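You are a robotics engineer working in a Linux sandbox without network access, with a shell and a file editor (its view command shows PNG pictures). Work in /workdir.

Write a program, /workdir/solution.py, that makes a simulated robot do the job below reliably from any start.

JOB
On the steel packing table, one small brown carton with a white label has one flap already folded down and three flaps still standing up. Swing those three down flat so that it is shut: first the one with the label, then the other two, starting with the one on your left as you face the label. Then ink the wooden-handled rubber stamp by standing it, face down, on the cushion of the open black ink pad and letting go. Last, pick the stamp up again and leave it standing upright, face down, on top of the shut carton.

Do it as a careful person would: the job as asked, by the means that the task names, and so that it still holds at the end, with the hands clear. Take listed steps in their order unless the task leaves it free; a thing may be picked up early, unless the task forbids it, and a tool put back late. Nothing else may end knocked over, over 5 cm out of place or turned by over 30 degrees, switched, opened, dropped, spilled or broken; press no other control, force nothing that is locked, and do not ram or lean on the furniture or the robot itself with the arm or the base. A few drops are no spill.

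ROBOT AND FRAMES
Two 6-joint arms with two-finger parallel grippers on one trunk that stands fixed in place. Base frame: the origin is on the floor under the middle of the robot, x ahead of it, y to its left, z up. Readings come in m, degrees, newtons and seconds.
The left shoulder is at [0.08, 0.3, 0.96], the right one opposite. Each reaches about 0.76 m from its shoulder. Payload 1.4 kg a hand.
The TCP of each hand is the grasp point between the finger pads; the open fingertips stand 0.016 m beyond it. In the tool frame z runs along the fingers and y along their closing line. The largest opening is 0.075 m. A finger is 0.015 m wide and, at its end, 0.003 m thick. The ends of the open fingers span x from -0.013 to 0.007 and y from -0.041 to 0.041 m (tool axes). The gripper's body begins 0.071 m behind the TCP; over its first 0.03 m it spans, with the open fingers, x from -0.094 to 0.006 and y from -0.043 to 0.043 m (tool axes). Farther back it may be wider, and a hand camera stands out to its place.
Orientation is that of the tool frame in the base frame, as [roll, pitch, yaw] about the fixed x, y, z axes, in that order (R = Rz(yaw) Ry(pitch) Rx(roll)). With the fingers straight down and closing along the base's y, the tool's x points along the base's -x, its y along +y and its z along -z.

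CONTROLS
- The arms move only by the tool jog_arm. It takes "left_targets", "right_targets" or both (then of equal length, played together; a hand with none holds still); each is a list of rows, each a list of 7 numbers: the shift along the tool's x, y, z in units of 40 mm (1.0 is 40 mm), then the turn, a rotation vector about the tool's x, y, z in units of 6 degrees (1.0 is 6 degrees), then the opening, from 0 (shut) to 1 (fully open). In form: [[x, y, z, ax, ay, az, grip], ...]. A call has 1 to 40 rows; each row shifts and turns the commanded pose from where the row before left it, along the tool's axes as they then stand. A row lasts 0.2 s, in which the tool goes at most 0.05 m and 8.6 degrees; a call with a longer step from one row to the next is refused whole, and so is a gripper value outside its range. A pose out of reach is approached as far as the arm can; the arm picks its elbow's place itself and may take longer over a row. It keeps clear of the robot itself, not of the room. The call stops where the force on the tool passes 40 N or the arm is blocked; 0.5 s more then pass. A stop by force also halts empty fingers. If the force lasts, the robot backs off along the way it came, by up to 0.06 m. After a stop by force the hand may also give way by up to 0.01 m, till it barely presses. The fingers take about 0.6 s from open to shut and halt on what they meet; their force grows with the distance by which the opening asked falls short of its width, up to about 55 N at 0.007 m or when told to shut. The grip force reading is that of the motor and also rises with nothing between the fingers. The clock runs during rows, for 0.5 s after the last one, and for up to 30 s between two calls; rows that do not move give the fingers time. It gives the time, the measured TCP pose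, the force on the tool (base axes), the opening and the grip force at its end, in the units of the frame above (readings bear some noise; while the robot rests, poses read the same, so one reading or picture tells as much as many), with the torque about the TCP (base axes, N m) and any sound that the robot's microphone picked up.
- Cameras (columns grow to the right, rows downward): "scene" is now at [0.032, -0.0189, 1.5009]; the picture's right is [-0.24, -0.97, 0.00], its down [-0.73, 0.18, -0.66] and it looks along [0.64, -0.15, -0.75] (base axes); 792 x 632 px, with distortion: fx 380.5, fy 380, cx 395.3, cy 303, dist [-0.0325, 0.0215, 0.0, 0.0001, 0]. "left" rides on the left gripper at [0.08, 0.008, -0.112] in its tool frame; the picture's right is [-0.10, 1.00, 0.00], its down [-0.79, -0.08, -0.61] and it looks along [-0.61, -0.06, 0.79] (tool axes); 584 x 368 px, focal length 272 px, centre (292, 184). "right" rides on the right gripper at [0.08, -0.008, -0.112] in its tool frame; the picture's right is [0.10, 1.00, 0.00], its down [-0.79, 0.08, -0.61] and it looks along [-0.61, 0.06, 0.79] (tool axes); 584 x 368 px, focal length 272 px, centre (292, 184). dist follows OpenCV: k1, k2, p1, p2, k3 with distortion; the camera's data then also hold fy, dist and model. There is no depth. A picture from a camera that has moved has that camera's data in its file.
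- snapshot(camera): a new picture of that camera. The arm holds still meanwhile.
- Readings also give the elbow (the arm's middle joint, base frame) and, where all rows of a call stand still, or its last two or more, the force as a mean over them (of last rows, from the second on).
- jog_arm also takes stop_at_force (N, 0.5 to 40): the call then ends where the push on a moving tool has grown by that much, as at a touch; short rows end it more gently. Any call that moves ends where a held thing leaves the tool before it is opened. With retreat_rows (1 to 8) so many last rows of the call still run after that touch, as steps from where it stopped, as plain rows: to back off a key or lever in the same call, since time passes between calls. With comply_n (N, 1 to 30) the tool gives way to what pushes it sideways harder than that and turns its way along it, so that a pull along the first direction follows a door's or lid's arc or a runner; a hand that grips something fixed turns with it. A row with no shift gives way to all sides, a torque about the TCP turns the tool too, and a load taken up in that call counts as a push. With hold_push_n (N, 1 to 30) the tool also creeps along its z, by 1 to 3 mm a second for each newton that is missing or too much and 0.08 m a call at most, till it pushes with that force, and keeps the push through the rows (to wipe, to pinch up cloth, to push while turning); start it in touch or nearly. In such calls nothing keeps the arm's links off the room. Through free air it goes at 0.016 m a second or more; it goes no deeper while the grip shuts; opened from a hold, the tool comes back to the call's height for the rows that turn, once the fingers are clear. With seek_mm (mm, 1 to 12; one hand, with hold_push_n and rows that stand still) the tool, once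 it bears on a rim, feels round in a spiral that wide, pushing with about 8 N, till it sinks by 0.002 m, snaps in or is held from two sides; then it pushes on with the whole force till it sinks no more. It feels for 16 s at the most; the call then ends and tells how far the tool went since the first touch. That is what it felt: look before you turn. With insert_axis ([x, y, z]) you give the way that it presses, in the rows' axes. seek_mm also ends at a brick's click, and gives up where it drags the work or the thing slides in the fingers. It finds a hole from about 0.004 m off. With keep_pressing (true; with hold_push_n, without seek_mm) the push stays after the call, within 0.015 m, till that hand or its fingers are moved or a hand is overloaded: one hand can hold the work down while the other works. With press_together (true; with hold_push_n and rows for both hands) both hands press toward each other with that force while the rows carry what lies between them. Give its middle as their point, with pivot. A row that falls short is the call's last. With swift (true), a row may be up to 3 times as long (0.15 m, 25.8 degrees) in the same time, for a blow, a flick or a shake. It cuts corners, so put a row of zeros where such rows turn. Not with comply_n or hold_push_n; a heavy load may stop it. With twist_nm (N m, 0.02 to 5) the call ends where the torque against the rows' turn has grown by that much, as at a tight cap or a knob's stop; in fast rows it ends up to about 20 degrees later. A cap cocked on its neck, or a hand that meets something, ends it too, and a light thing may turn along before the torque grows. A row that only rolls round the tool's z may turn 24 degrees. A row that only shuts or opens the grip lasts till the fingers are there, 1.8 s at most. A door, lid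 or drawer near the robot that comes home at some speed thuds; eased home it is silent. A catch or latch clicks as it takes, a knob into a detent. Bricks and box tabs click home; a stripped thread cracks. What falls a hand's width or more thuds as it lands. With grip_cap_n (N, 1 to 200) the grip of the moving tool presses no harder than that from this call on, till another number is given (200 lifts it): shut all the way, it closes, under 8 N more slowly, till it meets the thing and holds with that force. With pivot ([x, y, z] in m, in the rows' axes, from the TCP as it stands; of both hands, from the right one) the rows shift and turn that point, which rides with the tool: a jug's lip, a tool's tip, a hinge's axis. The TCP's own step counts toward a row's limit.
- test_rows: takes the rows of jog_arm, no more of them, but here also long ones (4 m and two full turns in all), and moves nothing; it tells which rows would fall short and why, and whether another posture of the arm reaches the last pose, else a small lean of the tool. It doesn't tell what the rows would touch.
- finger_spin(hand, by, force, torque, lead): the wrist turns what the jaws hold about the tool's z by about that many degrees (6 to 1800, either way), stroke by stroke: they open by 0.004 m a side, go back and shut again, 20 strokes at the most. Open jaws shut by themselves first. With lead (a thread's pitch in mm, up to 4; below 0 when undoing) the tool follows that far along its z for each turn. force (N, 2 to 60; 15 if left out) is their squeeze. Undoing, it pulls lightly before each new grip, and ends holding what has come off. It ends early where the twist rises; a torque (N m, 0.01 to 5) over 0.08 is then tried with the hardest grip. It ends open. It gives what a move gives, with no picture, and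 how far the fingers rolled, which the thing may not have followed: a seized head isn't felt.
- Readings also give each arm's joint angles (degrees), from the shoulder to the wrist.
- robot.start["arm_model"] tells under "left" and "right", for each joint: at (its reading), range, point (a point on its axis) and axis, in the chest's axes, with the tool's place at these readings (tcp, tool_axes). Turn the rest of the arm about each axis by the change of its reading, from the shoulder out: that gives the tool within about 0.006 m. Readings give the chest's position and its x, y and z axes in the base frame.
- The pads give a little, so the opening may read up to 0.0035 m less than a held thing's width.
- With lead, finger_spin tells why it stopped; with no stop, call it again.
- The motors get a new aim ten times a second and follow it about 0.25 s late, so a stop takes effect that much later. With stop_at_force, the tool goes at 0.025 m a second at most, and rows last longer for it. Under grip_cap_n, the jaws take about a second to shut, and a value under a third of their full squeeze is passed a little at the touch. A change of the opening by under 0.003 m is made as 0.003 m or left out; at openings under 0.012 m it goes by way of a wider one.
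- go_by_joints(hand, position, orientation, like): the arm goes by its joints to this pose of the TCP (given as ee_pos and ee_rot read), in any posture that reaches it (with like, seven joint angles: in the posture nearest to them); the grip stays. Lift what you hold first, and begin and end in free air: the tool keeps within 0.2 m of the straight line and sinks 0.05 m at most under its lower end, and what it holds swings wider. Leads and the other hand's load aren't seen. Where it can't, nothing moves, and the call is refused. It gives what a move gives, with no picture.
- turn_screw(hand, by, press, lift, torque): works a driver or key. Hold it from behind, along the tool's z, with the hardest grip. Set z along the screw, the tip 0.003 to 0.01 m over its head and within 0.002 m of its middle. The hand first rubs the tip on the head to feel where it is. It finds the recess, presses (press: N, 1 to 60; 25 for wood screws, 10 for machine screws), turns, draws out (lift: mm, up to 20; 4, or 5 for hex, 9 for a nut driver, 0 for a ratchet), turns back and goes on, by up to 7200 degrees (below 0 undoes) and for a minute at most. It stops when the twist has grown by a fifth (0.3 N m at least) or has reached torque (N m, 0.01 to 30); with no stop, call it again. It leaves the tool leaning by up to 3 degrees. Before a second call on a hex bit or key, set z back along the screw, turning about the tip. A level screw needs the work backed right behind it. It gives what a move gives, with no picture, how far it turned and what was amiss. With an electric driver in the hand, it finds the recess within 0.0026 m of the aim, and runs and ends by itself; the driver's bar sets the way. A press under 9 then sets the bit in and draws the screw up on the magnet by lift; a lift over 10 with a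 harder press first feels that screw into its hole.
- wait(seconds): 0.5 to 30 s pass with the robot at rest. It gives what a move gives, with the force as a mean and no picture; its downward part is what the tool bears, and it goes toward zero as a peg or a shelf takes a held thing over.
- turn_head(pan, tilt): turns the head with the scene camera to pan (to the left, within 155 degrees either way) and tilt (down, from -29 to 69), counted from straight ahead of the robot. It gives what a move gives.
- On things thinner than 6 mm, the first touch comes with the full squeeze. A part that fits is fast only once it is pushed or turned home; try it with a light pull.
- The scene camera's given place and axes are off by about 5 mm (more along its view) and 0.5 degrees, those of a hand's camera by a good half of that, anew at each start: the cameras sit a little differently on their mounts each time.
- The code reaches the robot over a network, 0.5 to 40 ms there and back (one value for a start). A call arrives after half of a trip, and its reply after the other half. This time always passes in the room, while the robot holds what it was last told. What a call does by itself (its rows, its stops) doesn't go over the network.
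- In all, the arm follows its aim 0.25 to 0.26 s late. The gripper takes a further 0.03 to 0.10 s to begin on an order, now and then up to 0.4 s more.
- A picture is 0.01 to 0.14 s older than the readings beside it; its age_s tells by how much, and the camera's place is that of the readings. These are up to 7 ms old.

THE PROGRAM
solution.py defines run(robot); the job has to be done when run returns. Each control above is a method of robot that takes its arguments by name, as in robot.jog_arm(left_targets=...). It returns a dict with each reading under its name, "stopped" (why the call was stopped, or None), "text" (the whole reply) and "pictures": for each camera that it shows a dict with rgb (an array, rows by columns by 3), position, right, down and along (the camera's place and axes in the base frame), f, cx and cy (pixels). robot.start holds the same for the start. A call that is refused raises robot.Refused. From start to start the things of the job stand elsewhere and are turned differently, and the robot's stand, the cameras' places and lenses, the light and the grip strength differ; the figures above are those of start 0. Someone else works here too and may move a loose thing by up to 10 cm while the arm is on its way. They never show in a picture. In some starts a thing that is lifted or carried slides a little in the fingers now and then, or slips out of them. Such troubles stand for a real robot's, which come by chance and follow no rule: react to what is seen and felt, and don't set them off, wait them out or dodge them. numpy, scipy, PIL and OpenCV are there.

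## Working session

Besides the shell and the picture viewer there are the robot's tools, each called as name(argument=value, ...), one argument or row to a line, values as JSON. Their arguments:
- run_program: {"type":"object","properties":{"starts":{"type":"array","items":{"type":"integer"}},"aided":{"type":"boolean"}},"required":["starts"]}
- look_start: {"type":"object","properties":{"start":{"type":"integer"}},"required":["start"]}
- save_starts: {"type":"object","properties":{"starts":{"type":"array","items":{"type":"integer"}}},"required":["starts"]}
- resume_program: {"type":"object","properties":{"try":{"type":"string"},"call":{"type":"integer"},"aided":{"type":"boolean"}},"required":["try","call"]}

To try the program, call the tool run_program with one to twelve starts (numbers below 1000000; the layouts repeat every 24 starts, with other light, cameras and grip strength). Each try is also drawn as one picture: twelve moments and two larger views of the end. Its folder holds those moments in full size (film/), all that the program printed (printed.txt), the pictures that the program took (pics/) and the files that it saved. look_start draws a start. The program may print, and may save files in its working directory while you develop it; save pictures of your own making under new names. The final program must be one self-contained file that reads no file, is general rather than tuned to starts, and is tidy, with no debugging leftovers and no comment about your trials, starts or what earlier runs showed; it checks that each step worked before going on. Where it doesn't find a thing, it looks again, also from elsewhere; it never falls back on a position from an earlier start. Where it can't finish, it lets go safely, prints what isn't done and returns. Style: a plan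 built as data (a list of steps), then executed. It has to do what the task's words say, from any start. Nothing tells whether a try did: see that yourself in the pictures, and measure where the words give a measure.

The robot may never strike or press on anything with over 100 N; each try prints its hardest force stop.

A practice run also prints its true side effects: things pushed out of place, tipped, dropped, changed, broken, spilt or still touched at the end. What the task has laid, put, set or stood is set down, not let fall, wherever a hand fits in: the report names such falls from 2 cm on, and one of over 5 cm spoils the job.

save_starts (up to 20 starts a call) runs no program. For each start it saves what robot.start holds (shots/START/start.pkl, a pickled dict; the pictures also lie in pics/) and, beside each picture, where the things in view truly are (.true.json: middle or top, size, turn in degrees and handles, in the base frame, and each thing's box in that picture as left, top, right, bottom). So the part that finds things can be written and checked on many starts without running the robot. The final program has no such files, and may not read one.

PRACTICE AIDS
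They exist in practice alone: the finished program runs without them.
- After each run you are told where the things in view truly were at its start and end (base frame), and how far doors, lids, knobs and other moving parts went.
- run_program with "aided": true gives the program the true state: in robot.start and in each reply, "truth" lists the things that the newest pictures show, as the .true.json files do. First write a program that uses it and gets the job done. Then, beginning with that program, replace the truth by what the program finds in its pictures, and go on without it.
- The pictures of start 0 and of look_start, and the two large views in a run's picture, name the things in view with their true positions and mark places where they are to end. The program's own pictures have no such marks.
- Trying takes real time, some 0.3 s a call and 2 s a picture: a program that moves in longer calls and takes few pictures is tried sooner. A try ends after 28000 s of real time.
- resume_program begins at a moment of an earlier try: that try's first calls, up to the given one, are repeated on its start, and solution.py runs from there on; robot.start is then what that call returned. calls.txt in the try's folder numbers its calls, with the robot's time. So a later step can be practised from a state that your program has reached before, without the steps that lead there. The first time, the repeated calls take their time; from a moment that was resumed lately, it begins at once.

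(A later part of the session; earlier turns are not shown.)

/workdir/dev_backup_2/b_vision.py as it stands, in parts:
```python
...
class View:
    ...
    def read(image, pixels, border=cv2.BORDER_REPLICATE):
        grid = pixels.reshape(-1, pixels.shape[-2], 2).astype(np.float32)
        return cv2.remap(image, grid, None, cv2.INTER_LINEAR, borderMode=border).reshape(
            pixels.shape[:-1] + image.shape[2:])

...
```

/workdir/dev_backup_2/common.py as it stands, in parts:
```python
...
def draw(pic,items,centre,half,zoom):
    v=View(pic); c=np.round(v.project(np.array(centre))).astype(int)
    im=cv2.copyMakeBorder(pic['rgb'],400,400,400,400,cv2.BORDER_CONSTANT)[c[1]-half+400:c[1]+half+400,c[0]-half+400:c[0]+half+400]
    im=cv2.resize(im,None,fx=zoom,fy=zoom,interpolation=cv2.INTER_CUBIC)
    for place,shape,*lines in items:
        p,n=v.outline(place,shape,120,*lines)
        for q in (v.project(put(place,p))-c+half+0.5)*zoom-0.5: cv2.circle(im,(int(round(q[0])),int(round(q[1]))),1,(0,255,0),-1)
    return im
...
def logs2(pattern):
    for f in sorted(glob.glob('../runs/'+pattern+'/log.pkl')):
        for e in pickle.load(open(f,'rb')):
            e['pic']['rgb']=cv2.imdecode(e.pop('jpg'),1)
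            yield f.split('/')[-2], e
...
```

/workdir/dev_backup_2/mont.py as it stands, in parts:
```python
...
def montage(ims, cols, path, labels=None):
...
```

run_program(
  starts=[0,12,21,5],
  aided=true,
)

```text
start 0: the program ran to its end; ended at 754 s after 299 calls; force stops 0; side effects: none; picture: runs/021_start0/film.png
truly, at the start (base frame, m): printed parcel carton front flap middle [0.418, -0.287, 1.048], turned to -1.7 degrees (shut 90.0, open -10.0); printed parcel carton left flap middle [0.512, -0.195, 1.049], turned to -0.0 degrees (shut 90.0, open -10.0); printed parcel carton right flap middle [0.52, -0.372, 1.049], turned to -1.0 degrees (shut 90.0, open -10.0); rubber stamp middle [0.41, -0.118, 0.839], turned -29.0 degrees; ink pad top [0.564, -0.038, 0.814], turned -90.0 degrees; printed parcel carton middle [0.516, -0.283, 0.901], turned -88.0 degrees; snack catalogue middle [0.404, 0.187, 0.811], turned -88.0 degrees; snack catalogue middle [0.404, 0.184, 0.807], turned -87.0 degrees; snack catalogue middle [0.404, 0.181, 0.802], turned -85.0 degrees; long parcel carton left flap middle [0.482, -0.664, 1.049], turned to 1.4 degrees (shut 90.0, open -10.0); long parcel carton front flap middle [0.379, -0.76, 1.047], turned to -10.0 degrees (shut 90.0, open -10.0); printed parcel carton back flap middle [0.563, -0.281, 0.999], turned to 90.0 degrees (shut 90.0, open -10.0); can of sweet red beans middle [0.558, -0.281, 0.861], turned -90.0 degrees; long parcel carton middle [0.489, -0.751, 0.901], turned -85.0 degrees
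truly, at the end (base frame, m): printed parcel carton front flap middle [0.469, -0.285, 0.998], turned to 91.4 degrees (shut 90.0, open -10.0); printed parcel carton left flap middle [0.515, -0.242, 1.002], turned to 90.2 degrees (shut 90.0, open -10.0); printed parcel carton right flap middle [0.518, -0.324, 1.004], turned to 88.1 degrees (shut 90.0, open -10.0); rubber stamp middle [0.516, -0.237, 1.042], turned 65.0 degrees; ink pad top [0.563, -0.04, 0.814], turned -91.0 degrees; printed parcel carton middle [0.516, -0.283, 0.901], turned -88.0 degrees; long parcel carton front flap middle [0.379, -0.76, 1.047], turned to -10.0 degrees (shut 90.0, open -10.0); long parcel carton left flap middle [0.482, -0.664, 1.049], turned to 1.4 degrees (shut 90.0, open -10.0); chocolate bar middle [0.43, 0.74, 0.807], turned 0.0 degrees; long parcel carton middle [0.489, -0.751, 0.901], turned -85.0 degrees; chocolate bar middle [0.43, 0.84, 0.807], turned 0.0 degrees; long parcel carton right flap middle [0.497, -0.839, 1.049], turned to 0.0 degrees (shut 90.0, open -10.0); long parcel carton back flap middle [0.598, -0.742, 1.048], turned to -7.0 degrees (shut 90.0, open -10.0)
truly, parts that move: printed parcel carton front flap turns from 90 (shut) to -10 (open) degrees: -1.7 at the start, -1.7 to 91.4 on the way, 91.4 at the end; printed parcel carton left flap turns from 90 (shut) to -10 (open) degrees: -0 at the start, -0 to 90.2 on the way, 90.2 at the end; printed parcel carton right flap turns from 90 (shut) to -10 (open) degrees: -1 at the start, -1 to 88.2 on the way, 88.1 at the end; long parcel carton left flap turns from 90 (shut) to -10 (open) degrees: 1.4 at the start, 1.4 to 1.4 on the way, 1.4 at the end; long parcel carton front flap turns from 90 (shut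) to -10 (open) degrees: -10 at the start, -10 to -10 on the way, -10 at the end; printed parcel carton back flap turns from 90 (shut) to -10 (open) degrees: 90 at the start, 90 to 90.2 on the way, 90.2 at the end; long parcel carton back flap turns from 90 (shut) to -10 (open) degrees: -7 at the start, -7 to -7 on the way, -7 at the end; long parcel carton right flap turns from 90 (shut) to -10 (open) degrees: 0 at the start, 0 to 0 on the way, 0 at the end
stand the stamp on the ink pad's cushion: dev drop
stand the stamp on the ink pad's cushion: not yet done
stand the stamp on the ink pad's cushion: the stamp is not where it was seen
stand the stamp on the ink pad's cushion: not yet done
stand the stamp on the ink pad's cushion: not yet done
stand the stamp on the ink pad's cushion: not yet done
stand the stamp on the ink pad's cushion: the right arm did not get there: stopped in row 4 (right hand): the held thing left the tool; the commanded pose is now the measured one
stand the stamp on the ink pad's cushion: not yet done
The carton is shut and the inked stamp stands on it.

start 12: the program ran to its end; ended at 673 s after 303 calls; force stops 0; side effects: none; picture: runs/021_start12/film.png
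truly, at the start (base frame, m): printed parcel carton front flap middle [0.518, -0.006, 1.048], turned to -1.7 degrees (shut 90.0, open -10.0); printed parcel carton left flap middle [0.612, 0.086, 1.049], turned to -0.0 degrees (shut 90.0, open -10.0); printed parcel carton right flap middle [0.62, -0.091, 1.049], turned to -1.0 degrees (shut 90.0, open -10.0); rubber stamp middle [0.467, 0.294, 0.839], turned -6.0 degrees; ink pad top [0.627, 0.175, 0.814], turned -38.0 degrees; printed parcel carton middle [0.616, -0.002, 0.901], turned -88.0 degrees; snack catalogue middle [0.504, 0.462, 0.802], turned -85.0 degrees; snack catalogue middle [0.504, 0.465, 0.807], turned -87.0 degrees; snack catalogue middle [0.504, 0.468, 0.811], turned -88.0 degrees; ink pad middle [0.649, 0.203, 0.808], turned -38.0 degrees; long parcel carton left flap middle [0.582, -0.614, 1.049], turned to 1.4 degrees (shut 90.0, open -10.0); printed parcel carton back flap middle [0.663, 0.0, 0.999], turned to 90.0 degrees (shut 90.0, open -10.0); long parcel carton middle [0.589, -0.701, 0.901], turned -85.0 degrees
truly, at the end (base frame, m): printed parcel carton front flap middle [0.571, -0.004, 0.995], turned to 93.8 degrees (shut 90.0, open -10.0); printed parcel carton left flap middle [0.617, 0.038, 1.002], turned to 90.2 degrees (shut 90.0, open -10.0); printed parcel carton right flap middle [0.62, -0.044, 1.003], turned to 88.2 degrees (shut 90.0, open -10.0); rubber stamp middle [0.591, 0.043, 1.042], turned 124.0 degrees; ink pad top [0.627, 0.175, 0.814], turned -38.0 degrees; printed parcel carton middle [0.618, -0.003, 0.901], turned -88.0 degrees; long parcel carton front flap middle [0.479, -0.71, 1.047], turned to -10.0 degrees (shut 90.0, open -10.0); snack catalogue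 middle [0.504, 0.468, 0.811], turned -88.0 degrees; snack catalogue middle [0.504, 0.465, 0.807], turned -87.0 degrees; snack catalogue middle [0.504, 0.462, 0.802], turned -85.0 degrees; long parcel carton left flap middle [0.582, -0.614, 1.049], turned to 1.4 degrees (shut 90.0, open -10.0); long parcel carton middle [0.589, -0.701, 0.901], turned -85.0 degrees
truly, parts that move: printed parcel carton front flap turns from 90 (shut) to -10 (open) degrees: -1.7 at the start, -1.7 to 93.8 on the way, 93.8 at the end; printed parcel carton left flap turns from 90 (shut) to -10 (open) degrees: -0 at the start, -0 to 90.2 on the way, 90.2 at the end; printed parcel carton right flap turns from 90 (shut) to -10 (open) degrees: -1 at the start, -1 to 88.2 on the way, 88.2 at the end; long parcel carton left flap turns from 90 (shut) to -10 (open) degrees: 1.4 at the start, 1.4 to 1.4 on the way, 1.4 at the end; printed parcel carton back flap turns from 90 (shut) to -10 (open) degrees: 90 at the start, 90 to 90.4 on the way, 90.4 at the end; rice cracker case front flap turns from 90 (shut) to -10 (open) degrees: 97.2 at the start, 97.2 to 97.2 on the way, 97.2 at the end; long parcel carton front flap turns from 90 (shut) to -10 (open) degrees: -10 at the start, -10 to -10 on the way, -10 at the end
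stand the stamp on the ink pad's cushion: dev drop
stand the stamp on the ink pad's cushion: not yet done
stand the stamp on the ink pad's cushion: not yet done
stand the stamp on the ink pad's cushion: not yet done
stand the stamp on the ink pad's cushion: not yet done
The carton is shut and the inked stamp stands on it.

start 21: the program ran to its end; ended at 430 s after 181 calls; force stops 0; side effects: none; picture: runs/021_start21/film.png
truly, at the start (base frame, m): printed parcel carton front flap middle [0.468, 0.169, 1.048], turned to -1.7 degrees (shut 90.0, open -10.0); printed parcel carton left flap middle [0.562, 0.261, 1.049], turned to -0.0 degrees (shut 90.0, open -10.0); printed parcel carton right flap middle [0.57, 0.084, 1.049], turned to -1.0 degrees (shut 90.0, open -10.0); rubber stamp middle [0.461, 0.446, 0.839], turned 8.0 degrees; ink pad top [0.624, 0.352, 0.814], turned -29.0 degrees; printed parcel carton middle [0.566, 0.173, 0.901], turned -88.0 degrees; ink pad middle [0.642, 0.384, 0.808], turned -29.0 degrees; printed parcel carton back flap middle [0.613, 0.175, 0.999], turned to 90.0 degrees (shut 90.0, open -10.0); long parcel carton middle [0.539, -0.651, 0.901], turned -85.0 degrees; snack catalogue middle [0.454, 0.638, 0.802], turned -85.0 degrees; snack catalogue middle [0.454, 0.641, 0.807], turned -87.0 degrees; snack catalogue middle [0.454, 0.644, 0.811], turned -88.0 degrees
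truly, at the end (base frame, m): printed parcel carton front flap middle [0.519, 0.171, 0.995], turned to 94.5 degrees (shut 90.0, open -10.0); printed parcel carton left flap middle [0.565, 0.214, 1.002], turned to 90.2 degrees (shut 90.0, open -10.0); printed parcel carton right flap middle [0.568, 0.132, 1.003], turned to 88.2 degrees (shut 90.0, open -10.0); rubber stamp middle [0.563, 0.213, 1.042], turned -36.0 degrees; ink pad top [0.624, 0.352, 0.814], turned -29.0 degrees; printed parcel carton middle [0.566, 0.173, 0.901], turned -88.0 degrees; long parcel carton front flap middle [0.429, -0.66, 1.047], turned to -10.0 degrees (shut 90.0, open -10.0); snack catalogue middle [0.454, 0.644, 0.811], turned -88.0 degrees; long parcel carton left flap middle [0.532, -0.564, 1.049], turned to 1.4 degrees (shut 90.0, open -10.0); snack catalogue middle [0.454, 0.641, 0.807], turned -87.0 degrees; snack catalogue middle [0.454, 0.638, 0.802], turned -85.0 degrees; long parcel carton middle [0.539, -0.651, 0.901], turned -85.0 degrees
truly, parts that move: printed parcel carton front flap turns from 90 (shut) to -10 (open) degrees: -1.7 at the start, -1.7 to 94.5 on the way, 94.5 at the end; printed parcel carton left flap turns from 90 (shut) to -10 (open) degrees: -0 at the start, -0 to 90.3 on the way, 90.2 at the end; printed parcel carton right flap turns from 90 (shut) to -10 (open) degrees: -1 at the start, -1 to 88.2 on the way, 88.2 at the end; printed parcel carton back flap turns from 90 (shut) to -10 (open) degrees: 90 at the start, 90 to 90.2 on the way, 90.2 at the end; long parcel carton left flap turns from 90 (shut) to -10 (open) degrees: 1.4 at the start, 1.4 to 1.4 on the way, 1.4 at the end; rice cracker case front flap turns from 90 (shut) to -10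 (open) degrees: 97.2 at the start, 97.2 to 97.2 on the way, 97.2 at the end; half packed parcel carton left flap turns from 90 (shut) to -10 (open) degrees: -6.2 at the start, -6.2 to -6.2 on the way, -6.2 at the end; half packed parcel carton front flap turns from 90 (shut) to -10 (open) degrees: -2.2 at the start, -2.2 to -2.2 on the way, -2.2 at the end
stand the stamp on the ink pad's cushion: dev drop
stand the stamp on the ink pad's cushion: not yet done
The carton is shut and the inked stamp stands on it.

start 5: the program ran to its end; ended at 1725 s after 217 calls; force stops 0; side effects: stamp tipped; stamp was dropped, not set down; rubber stamp was let fall 9 cm into its place; picture: runs/021_start5/film.png
truly, at the start (base frame, m): printed parcel carton front flap middle [0.468, 0.062, 1.048], turned to -1.7 degrees (shut 90.0, open -10.0); printed parcel carton left flap middle [0.562, 0.154, 1.049], turned to -0.0 degrees (shut 90.0, open -10.0); printed parcel carton right flap middle [0.57, -0.023, 1.049], turned to -1.0 degrees (shut 90.0, open -10.0); rubber stamp middle [0.517, 0.368, 0.839], turned -112.0 degrees; ink pad top [0.716, 0.373, 0.814], turned 109.0 degrees; printed parcel carton middle [0.566, 0.066, 0.901], turned -88.0 degrees; snack catalogue middle [0.454, 0.531, 0.802], turned -85.0 degrees; snack catalogue middle [0.454, 0.534, 0.807], turned -87.0 degrees; snack catalogue middle [0.454, 0.537, 0.811], turned -88.0 degrees; ink pad middle [0.682, 0.361, 0.808], turned 109.0 degrees; printed parcel carton back flap middle [0.613, 0.068, 0.999], turned to 90.0 degrees (shut 90.0, open -10.0); long parcel carton left flap middle [0.532, -0.614, 1.049], turned to 1.4 degrees (shut 90.0, open -10.0); long parcel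 carton middle [0.539, -0.701, 0.901], turned -85.0 degrees
truly, at the end (base frame, m): printed parcel carton front flap middle [0.519, 0.064, 0.998], turned to 91.0 degrees (shut 90.0, open -10.0); printed parcel carton left flap middle [0.565, 0.107, 1.002], turned to 90.2 degrees (shut 90.0, open -10.0); printed parcel carton right flap middle [0.568, 0.025, 1.003], turned to 88.2 degrees (shut 90.0, open -10.0); rubber stamp middle [0.684, 0.457, 0.819], turned -61.0 degrees; ink pad top [0.716, 0.373, 0.814], turned 109.0 degrees; printed parcel carton middle [0.567, 0.066, 0.901], turned -88.0 degrees; long parcel carton front flap middle [0.429, -0.71, 1.047], turned to -10.0 degrees (shut 90.0, open -10.0); snack catalogue middle [0.454, 0.537, 0.811], turned -88.0 degrees; snack catalogue middle [0.454, 0.534, 0.807], turned -87.0 degrees; snack catalogue middle [0.454, 0.531, 0.802], turned -85.0 degrees; long parcel carton left flap middle [0.532, -0.614, 1.049], turned to 1.4 degrees (shut 90.0, open -10.0); long parcel carton middle [0.539, -0.701, 0.901], turned -85.0 degrees; long parcel carton right flap middle [0.547, -0.789, 1.049], turned to 0.0 degrees (shut 90.0, open -10.0); chocolate bar middle [0.48, 0.79, 0.807], turned 0.0 degrees
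truly, parts that move: printed parcel carton front flap turns from 90 (shut) to -10 (open) degrees: -1.7 at the start, -1.7 to 91 on the way, 91 at the end; printed parcel carton left flap turns from 90 (shut) to -10 (open) degrees: -0 at the start, -0 to 90.2 on the way, 90.2 at the end; printed parcel carton right flap turns from 90 (shut) to -10 (open) degrees: -1 at the start, -1 to 88.2 on the way, 88.2 at the end; printed parcel carton back flap turns from 90 (shut) to -10 (open) degrees: 90 at the start, 90 to 90.2 on the way, 90.2 at the end; long parcel carton left flap turns from 90 (shut) to -10 (open) degrees: 1.4 at the start, 1.4 to 1.4 on the way, 1.4 at the end; long parcel carton front flap turns from 90 (shut) to -10 (open) degrees: -10 at the start, -10 to -10 on the way, -10 at the end; long parcel carton right flap turns from 90 (shut) to -10 (open) degrees: 0 at the start, 0 to 0 on the way, 0 at the end; rice cracker case front flap turns from 90 (shut) to -10 (open) degrees: 97.2 at the start, 97.2 to 97.2 on the way, 97.2 at the end
stand the stamp on the ink pad's cushion: dev drop
stand the stamp on the ink pad's cushion: not yet done
stand the stamp on the ink pad's cushion: the stamp is not where it was seen
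stand the stamp on the ink pad's cushion: not yet done
stand the stamp on the ink pad's cushion: no hand can take the stamp
stand the stamp on the ink pad's cushion: not yet done
stand the stamp on the ink pad's cushion: the stamp is not where it was seen
stand the stamp on the ink pad's cushion: not yet done
stand the stamp on the ink pad's cushion: the stamp is not where it was seen
stand the stamp on the ink pad's cushion: not yet done
stand the stamp on the ink pad's cushion: the stamp is not where it was seen
stand the stamp on the ink pad's cushion: not yet done
stand the stamp on the ink pad's cushion: no hand can take the stamp
stand the stamp on the ink pad's cushion: the stamp is not to be seen
stand the stamp on the ink pad's cushion: not yet done
stand the stamp on the ink pad's cushion: the stamp is not to be seen
stand the stamp on the ink pad's cushion: the stamp is not to be seen
stand the stamp on the ink pad's cushion: not yet done
stand the stamp on the ink pad's cushion: the stamp seems to have moved
stand the stamp on the ink pad's cushion: not yet done
stand the stamp on the ink pad's cushion: no hand can take the stamp
stand the stamp on the ink pad's cushion: the stamp is not to be seen
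stand the stamp on the ink pad's cushion: not yet done
Not done: stand the stamp on the ink pad's cushion; stand the stamp on the carton
```

```bash
cd /workdir/dev; for s in 5 0; do echo == $s; sed -n '/DEV DROP/,$p' ../runs/021_start$s/out.txt | grep -vE "best_of|find_carton|find_pad|not yet" | sed -E 's/knob-read.*tilt/tilt/; s/ \([0-9]+s\)//; s/^ +//; s/ +/ /g; s/stand the stamp on the ink pad.s cushion//' | cut -c1-190; done
```

```text
== 5
DEV DROP at [0.661 0.361 0.959]
[91] set_grip 0.0 tilt 99 open 0.0000 lag [ -1 1 -11]
PRINT : dev drop
[94] find_stamp stands [134. 0. 0.] mid [0.679 0.442 0.839] err [ -5 -15 20] true yaw -61.0 tilt 99 n=16 0.54 L0.50 L0.47 0.46 L0.45 L0.44
[95] find_stamp stands [134. 0. 0.] mid [0.679 0.442 0.839] err [ -5 -15 20] true yaw -61.0 tilt 99 n=17 0.54 0.54 0.54 L0.51 L0.51 L0.46
[95] choose_grasp left skew 15 tilt 55
[101] fit_about m 0.42 shift [-13 2 17] turn [ -5. -10. -2.]
[102] set_grip 1.0 tilt 99 open 0.0746 lag [-2 4 -7]
PRINT : the stamp is not where it was seen
[105] find_stamp LIES [261. 0. 90.] mid [0.681 0.448 0.816] err [-3 -9 -3] true yaw -61.0 tilt 99 n=17 0.54 0.54 0.54 L0.50 L0.50 L0.46 margin -51 true margin -73
[106] find_stamp LIES [261. 0. 90.] mid [0.682 0.448 0.816] err [-2 -9 -3] true yaw -61.0 tilt 99 n=17 0.53 0.53 L0.50 L0.50 L0.50 L0.45 margin -51 true margin -73
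[106] choose_low_grasp NONE
PRINT : no hand can take the stamp
[107] find_stamp LIES [118. 0. 90.] mid [0.697 0.452 0.816] err [13 -5 -3] true yaw -61.0 tilt 99 n=17 0.54 0.54 L0.50 L0.50 L0.50 L0.46 margin -64 true margin -73
[108] find_stamp stands [135. 0. 0.] mid [0.679 0.442 0.839] err [ -5 -15 20] true yaw -61.0 tilt 99 n=17 0.54 0.54 L0.49 L0.49 L0.45 L0.44
[108] choose_grasp left skew 30 tilt 55
[113] fit_about m 0.44 shift [-6 -5 16] turn [ 2. -7. 14.]
[114] set_grip 1.0 tilt 99 open 0.0746 lag [ 0 2 -8]
PRINT : the stamp is not where it was seen
[117] find_stamp LIES [ 78. 106. 0.] mid [0.654 0.427 0.823] err [-30 -30 4] true yaw -61.0 tilt 99 n=17 0.54 0.54 0.54 L0.50 L0.50 L0.47 margin -55 true margin -73
[118] find_stamp LIES [ 78. 106. 0.] mid [0.654 0.427 0.823] err [-30 -30 4] true yaw -61.0 tilt 99 n=17 0.54 0.54 L0.49 L0.49 L0.47 L0.45 margin -55 true margin -73
[118] choose_low_grasp left skew 55 tilt 50
[122] fit_about m 0.44 shift [24 33 -4] turn [-17. 5. 6.]
[123] set_grip 0.76 tilt 99 open 0.0586 lag [-3 1 -6]
PRINT : the stamp is not where it was seen
[126] find_stamp NONE n=17 0.54 0.54 L0.49 L0.49 L0.47 L0.45
[128] find_stamp LIES [117. 0. 90.] mid [0.698 0.457 0.816] err [14 0 -3] true yaw -61.0 tilt 99 n=23 0.54 0.54 L0.50 L0.50 L0.46 L0.45 margin -70 true margin -73
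[130] find_stamp stands [99. 0. 0.] mid [0.525 0.455 0.839] err [-159 -2 20] true yaw -61.0 tilt 99 n=17 0.54 0.54 L0.49 L0.49 L0.46 L0.45
[130] choose_grasp left skew -10 tilt 55
[134] fit_about m 0.32 shift [ 7 12 1] turn [-0. 0. -4.]
[135] set_grip 1.0 tilt 99 open 0.0746 lag [-1 4 1]
PRINT : the stamp is not where it was seen
[138] find_stamp LIES [118. 0. 90.] mid [0.698 0.454 0.816] err [14 -3 -3] true yaw -61.0 tilt 99 n=17 0.55 L0.49 L0.46 0.45 0.45 0.45 margin -66 true margin -73
[139] find_stamp NONE n=17 0.54 0.54 L0.50 L0.50 0.45 L0.45
[141] find_stamp LIES [117. 0. 90.] mid [0.697 0.457 0.816] err [13 0 -3] true yaw -61.0 tilt 99 n=23 0.55 0.55 L0.49 L0.49 L0.46 L0.46 margin -70 true margin -73
[141] choose_low_grasp NONE
PRINT : no hand can take the stamp
[143] find_stamp NONE n=23 0.54 0.54 L0.49 L0.49 L0.45 L0.44
[145] find_stamp NONE n=23 0.56 0.56 L0.50 L0.50 L0.47 L0.47
[147] find_stamp NONE n=23 0.51 0.51 L0.45 L0.45 L0.45 L0.45
[149] find_stamp NONE n=23 0.55 0.55 L0.50 L0.50 L0.44 L0.44
[151] fit_about m 0.62 shift [-5 -7 -3] turn [ 2. -3. 2.]
[152] find_stamp NONE n=23 L0.44 L0.44 L0.43 0.43 L0.43 0.43
[154] fit_about m 0.65 shift [-6 3 5] turn [-1. -0. 5.]
[155] find_stamp NONE n=19 L0.39 0.35 0.33 L0.32 L0.31 0.30
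PRINT : the stamp is not to be seen
[157] find_stamp NONE n=23 0.54 0.54 L0.50 L0.50 L0.46 L0.45
[159] find_stamp NONE n=23 0.55 0.55 L0.50 L0.50 L0.48 L0.47
[161] find_stamp NONE n=23 0.52 0.52 L0.45 L0.45 L0.45 L0.45
[163] find_stamp NONE n=23 0.54 0.54 L0.49 L0.49 L0.46 0.45
[165] fit_about m 0.62 shift [-7 -7 -4] turn [ 1. -3. 2.]
[166] find_stamp NONE n=23 L0.44 L0.44 L0.44 L0.44 L0.44 0.43
[168] fit_about m 0.65 shift [-8 4 4] turn [-0. -1. 5.]
[169] find_stamp NONE n=19 L0.38 0.35 L0.33 0.33 L0.33 0.31
PRINT : the stamp is not to be seen
[171] find_stamp NONE n=23 0.54 0.54 L0.49 L0.49 L0.45 L0.45
[173] find_stamp NONE n=23 0.55 0.55 L0.49 L0.48 L0.46 L0.46
[175] find_stamp NONE n=23 0.51 0.51 L0.46 L0.46 L0.45 L0.45
[177] find_stamp NONE n=23 0.55 0.55 L0.49 L0.49 0.45 L0.45
[179] fit_about m 0.62 shift [-6 -7 -3] turn [ 2. -3. 2.]
[180] find_stamp NONE n=23 0.44 L0.44 0.44 L0.44 L0.43 L0.43
[182] fit_about m 0.65 shift [-7 2 4] turn [-0. -1. 5.]
[183] find_stamp NONE n=19 L0.37 0.31 0.31 L0.31 0.30 0.28
PRINT : the stamp is not to be seen
[185] find_stamp NONE n=23 0.55 0.54 L0.50 L0.50 L0.47 L0.45
[187] find_stamp NONE n=23 0.55 0.55 L0.50 L0.50 0.46 L0.45
[189] find_stamp NONE n=23 0.51 0.51 L0.46 L0.46 L0.44 L0.44
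[191] find_stamp LIES [220. 0. 90.] mid [0.676 0.437 0.816] err [ -8 -20 -3] true yaw -61.0 tilt 99 n=23 0.54 0.54 L0.49 L0.45 L0.45 0.45 margin -10 true margin -73
[191] choose_low_grasp left skew -29 tilt 40
[195] fit_about m 0.51 shift [ 25 -5 -17] turn [-13. 23. 14.]
[196] set_grip 0.76 tilt 99 open 0.0568 lag [-3 5 -3]
PRINT : the stamp seems to have moved
[200] find_stamp NONE n=23 0.54 0.54 L0.49 L0.49 0.46 L0.46
[202] find_stamp LIES [142. 106. 0.] mid [0.674 0.436 0.823] err [-10 -21 4] true yaw -61.0 tilt 99 n=23 0.55 0.55 L0.51 L0.51 L0.46 L0.46 margin -18 true margin -73
[204] find_stamp LIES [269. 0. 90.] mid [0.49 0.447 0.816] err [-194 -10 -3] true yaw -61.0 tilt 99 n=23 0.53 0.53 L0.50 L0.50 L0.47 0.45 margin -143 true margin -73
[204] choose_low_grasp NONE
PRINT : no hand can take the stamp
[205] find_stamp NONE n=23 0.54 L0.50 L0.48 L0.48 L0.48 0.45
[207] find_stamp NONE n=23 0.55 L0.49 L0.46 0.44 L0.43 L0.42
[209] find_stamp NONE n=23 0.50 L0.47 L0.45 0.44 L0.42 L0.42
[211] find_stamp NONE n=23 0.53 L0.49 L0.46 L0.46 0.45 L0.44
[213] fit_about m 0.62 shift [-6 -5 -6] turn [ 1. -3. 2.]
[214] find_stamp NONE n=23 L0.45 0.43 L0.43 L0.43 L0.40 L0.40
[216] fit_about m 0.65 shift [-8 4 5] turn [-1. -1. 4.]
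[217] find_stamp NONE n=23 L0.37 0.35 0.34 0.34 L0.33 L0.32
PRINT : the stamp is not to be seen
PRINT Not done: ; stand the stamp on the carton
END [91.0, 90.2, 88.2] ([0.684, 0.457, 0.819], 99) calls 217 real 3002 s
== 0
DEV DROP at [ 0.531 -0.071 0.938]
[95] set_grip 0.0 tilt 102 open 0.0000 lag [ 0 -1 3]
PRINT : dev drop
[98] find_stamp stands [91. 0. 0.] mid [ 0.578 -0.071 0.853] err [-28 -15 29] true yaw -85.0 tilt 102 n=4 0.59 L0.53 L0.49 0.33 margin -2 true margin -29
[99] find_stamp stands [92. 0. 0.] mid [ 0.578 -0.071 0.853] err [-28 -15 29] true yaw -85.0 tilt 102 n=4 0.60 0.60 L0.53 L0.50 margin -3 true margin -29
[99] choose_grasp right skew 0 tilt 40
[106] fit_about m 0.42 shift [ 8 11 -2] turn [ 2. -5. 2.]
[107] set_grip 1.0 tilt 102 open 0.0750 lag [1 1 3]
PRINT : the stamp is not where it was seen
[111] find_stamp LIES [93. 0. 90.] mid [ 0.597 -0.067 0.83 ] err [ -9 -11 6] true yaw -85.0 tilt 102 n=16 0.58 0.58 0.58 L0.54 L0.54 L0.49 margin -0 true margin -29
[112] find_stamp LIES [97. 0. 90.] mid [ 0.597 -0.067 0.83 ] err [ -9 -11 6] true yaw -85.0 tilt 102 n=16 0.58 0.58 L0.54 L0.54 L0.54 L0.49 margin -4 true margin -29
[112] choose_low_grasp right skew -17 tilt 40
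[119] fit_about m 0.77 shift [ 11 8 -10] turn [-0. 10. -5.]
[122] fit_about m 0.68 shift [-1 -2 0] turn [ 0. 10. -4.]
[126] fit_about m 0.63 shift [1 2 5] turn [ 1. 5. -3.]
[126] line_up offset [-13 -16 2] miss [-1 0 -4]
[128] set_grip 0.0 tilt 103 open 0.0299 lag [ 7 6 14]
[133] take_stamp tilt 107 open 0.0299 lag [ -3 -3 -14]
[133] choose_release NONE lean 135
[133] choose_laying [ 0.475 -0.1 0.813] skew 0
[140] fit_about m 0.58 shift [-1 -1 -2] turn [-5. 4. -3.]
[148] sink off [1 1] True z 0.822 tilt 103 open 0.0299 lag [4 1 9] true margin -95
[149] set_grip 0.76 tilt 89 open 0.0568 lag [ 6 -1 10]
[150] set_stamp_down LIES [116. -2. 95.] mid [ 0.452 -0.111 0.818] err [-10 -10 2] true yaw -66.0 tilt 89 true margin -95
[153] find_stamp LIES [113. 0. 90.] mid [ 0.457 -0.112 0.816] err [ -5 -11 0] true yaw -66.0 tilt 89 n=5 L0.65 L0.61 L0.46 0.43 0.35 margin -121 true margin -95
[154] find_stamp LIES [113. 0. 90.] mid [ 0.458 -0.112 0.816] err [ -4 -11 0] true yaw -66.0 tilt 89 n=5 L0.64 L0.64 L0.46 0.43 0.35 margin -120 true margin -95
[154] choose_low_grasp right skew -2 tilt 30
[162] fit_about m 0.76 shift [-4 -2 3] turn [ 2. -3. -2.]
[166] fit_about m 0.74 shift [-2 0 1] turn [ 2. -4. -2.]
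[169] fit_about m 0.71 shift [-1 1 -1] turn [ 1. -3. -2.]
[169] line_up offset [ -6 -16 -1] miss [0 1 2]
[171] set_grip 0.0 tilt 89 open 0.0301 lag [0 2 4]
[173] take_stamp tilt 91 open 0.0301 lag [ -3 -2 -10]
[173] choose_release NONE lean 117
[173] choose_laying [ 0.412 -0.001 0.822] skew 0
[177] kept 0.82 carton
[179] fit_about m 0.66 shift [0 0 0] turn [ 0. 0. -2.]
[189] sink off [0 0] True z 0.820 tilt 89 open 0.0299 lag [2 0 9] true margin -167
[190] set_grip 0.76 tilt 89 open 0.0570 lag [ 5 -3 10]
[191] set_stamp_down LIES [130. 0. 87.] mid [ 0.39 -0.019 0.818] err [-7 -7 2] true yaw -51.0 tilt 89 true margin -166
[195] find_stamp LIES [129. 0. 87.] mid [ 0.392 -0.021 0.818] err [-5 -9 2] true yaw -51.0 tilt 89 n=5 L0.64 L0.62 0.46 L0.31 0.27 margin -190 true margin -166
[196] find_stamp LIES [129. 0. 87.] mid [ 0.392 -0.021 0.818] err [-5 -9 2] true yaw -51.0 tilt 89 n=5 L0.64 L0.63 0.46 L0.29 0.27 margin -190 true margin -166
[196] choose_low_grasp right skew -1 tilt 30
[200] kept 0.89 carton
[202] fit_about m 0.75 shift [ 2 1 -3] turn [ 0. 1. -2.]
[205] fit_about m 0.74 shift [-1 0 0] turn [ 0. 0. -2.]
[207] fit_about m 0.71 shift [-2 0 0] turn [ 0. 1. -2.]
[207] line_up offset [ -5 -16 1] miss [3 2 1]
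[209] set_grip 0.0 tilt 89 open 0.0299 lag [-1 1 3]
[211] take_stamp tilt 91 open 0.0297 lag [ -3 -3 -11]
[211] choose_release NONE lean 117
[211] choose_laying [ 0.48 -0.1 0.823] skew 0
!!! stopped call 212 stopped in row 4 (right hand): the held thing left the tool; the commanded pose is now the measured one | time_s: 550.0 left_ee_pos: [0.2138, 0.5504, 0.9979] left_ee_rot
PRINT : the right arm did not get there: stopped in row 4 (right hand): the held thing left the tool; the commanded pose is now the measured one
[215] find_stamp LIES [312. 0. 90.] mid [ 0.35 -0.055 0.816] err [ -5 -10 0] true yaw -48.0 tilt 89 n=5 L0.72 L0.58 0.42 0.28 0.27 margin -173 true margin -209
[216] find_stamp LIES [312. 0. 90.] mid [ 0.35 -0.055 0.816] err [ -5 -10 0] true yaw -48.0 tilt 89 n=5 L0.72 L0.72 L0.58 0.42 0.28 margin -174 true margin -209
[216] choose_low_grasp left skew -92 tilt -25
[224] fit_about m 0.78 shift [-8 10 2] turn [-0. 2. 1.]
[227] fit_about m 0.79 shift [3 1 1] turn [-1. 2. 2.]
[230] fit_about m 0.79 shift [ 0 -2 0] turn [-1. 2. 2.]
[230] line_up offset [ -7 -18 1] miss [-1 0 0]
[232] set_grip 0.0 tilt 89 open 0.0304 lag [ 1 -3 5]
[234] take_stamp tilt 77 open 0.0299 lag [ 2 -1 -2]
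[234] choose_release [ 0.557 -0.051 0.873] skew 30 tilt 63 lean 63 twist 90 knob [-4 0 2]
[241] fit_about m 0.60 shift [12 -2 2] turn [ -2. -10. 0.]
[241] has_slid SLID !!!
[241] choose_release [ 0.545 -0.05 0.875] skew 31 tilt 52 lean 52 twist 90 knob [-11 0 12]
[246] fit_about m 0.62 shift [ 1 -1 0] turn [-1. -1. -1.]
[255] sink off [ 3 -1] True z 0.872 tilt 0 open 0.0299 lag [ 8 -6 8] true margin 10
[256] set_grip 1.0 tilt 0 open 0.0750 lag [ 2 -2 2]
[257] set_stamp_down stands [85. 0. 0.] mid [ 0.56 -0.049 0.853] err [ -3 -17 0] true yaw 85.0 tilt 0 true margin 10
[260] find_stamp stands [85. 0. 0.] mid [ 0.56 -0.043 0.853] err [ -3 -11 0] true yaw 85.0 tilt 0 n=5 0.74 0.74 L0.49 L0.45 0.27 margin 10 true margin 10
[261] find_stamp stands [85. 0. 0.] mid [ 0.56 -0.043 0.853] err [ -3 -11 0] true yaw 85.0 tilt 0 n=5 0.74 0.74 L0.49 L0.47 0.28 margin 10 true margin 10
[261] choose_grasp right skew 0 tilt 40
[267] fit_about m 0.72 shift [ 2 -2 5] turn [ 1. -1. -2.]
[269] fit_about m 0.72 shift [-1 1 0] turn [ 1. -1. -2.]
[271] fit_about m 0.71 shift [-2 0 0] turn [ 1. -1. -2.]
[271] line_up offset [ -4 -16 -3] miss [2 1 1]
[273] set_grip 0.0 tilt 0 open 0.0294 lag [1 2 5]
[275] take_stamp tilt 2 open 0.0294 lag [ -1 0 -15]
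[275] choose_release [ 0.514 -0.25 1.061] skew -0 tilt 40 lean 40 twist 56 knob [ 0 0 -4]
[284] fit_about m 0.54 shift [-1 0 0] turn [ 0. -1. 0.]
[294] sink off [2 0] True z 1.060 tilt 1 open 0.0294 lag [6 2 9] true margin -182
[295] set_grip 1.0 tilt 0 open 0.0750 lag [7 2 8]
[296] set_stamp_down stands [62. 0. 0.] mid [ 0.514 -0.25 1.042] err [ -2 -13 0] true yaw 65.0 tilt 0 
[299] find_stamp stands [65. 0. 0.] mid [ 0.511 -0.246 1.042] err [-5 -9 0] true yaw 65.0 tilt 0 n=5 0.63 0.63 L0.36 0.35 L0.27
PRINT The carton is shut and the inked stamp stands on it.
END [91.4, 90.2, 88.1] ([0.516, -0.237, 1.042], 0) calls 299 real 1028 s
```

View /workdir/runs/021_start5/film.png

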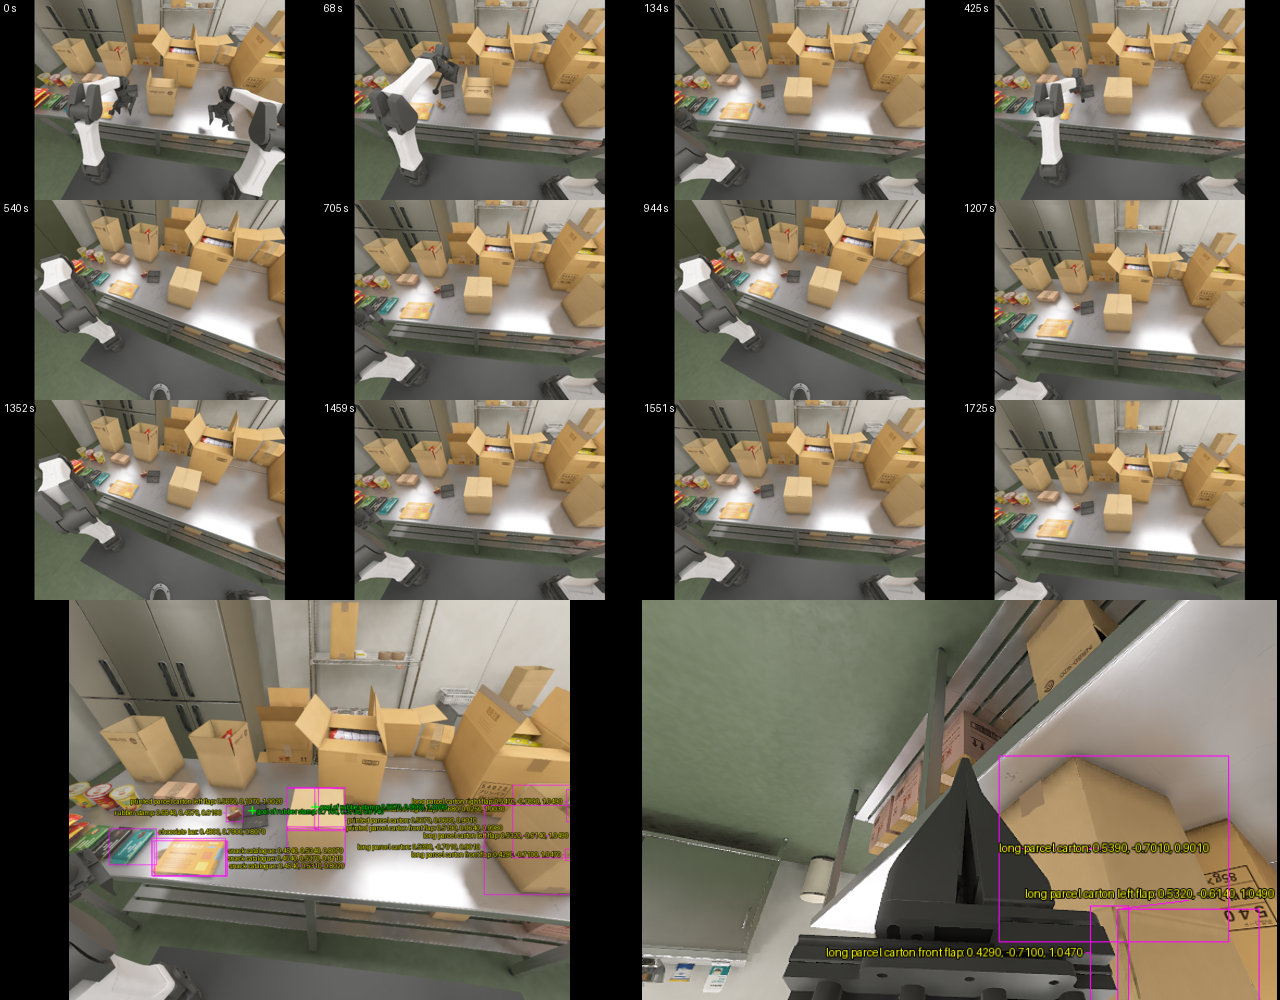

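```bash
cd /workdir/dev; cat > v.py <<'E'
exec(open('common.py').read())
ims=[];lab=[]
for run,e in logs2('021_start5'):
    if e['call'] in (101,122,151,195): ims.append(e['pic']['rgb']); lab.append(e['call'])
    if e['call'] in (94,126): ims.append(draw(e['pic'],[],[0.684,0.44,0.82],46,4)); lab.append(e['call'])
for run,e in logs2('021_start0'):
    if e['call'] in (106,): ims.append(e['pic']['rgb']); lab.append(e['call'])
    if e['call'] in (98,): ims.append(draw(e['pic'],[],[0.6,-0.056,0.82],46,4)); lab.append(e['call'])
montage(ims,3,'/tmp/m.png',lab)
E
python v.py
```

```text
(no output)
```

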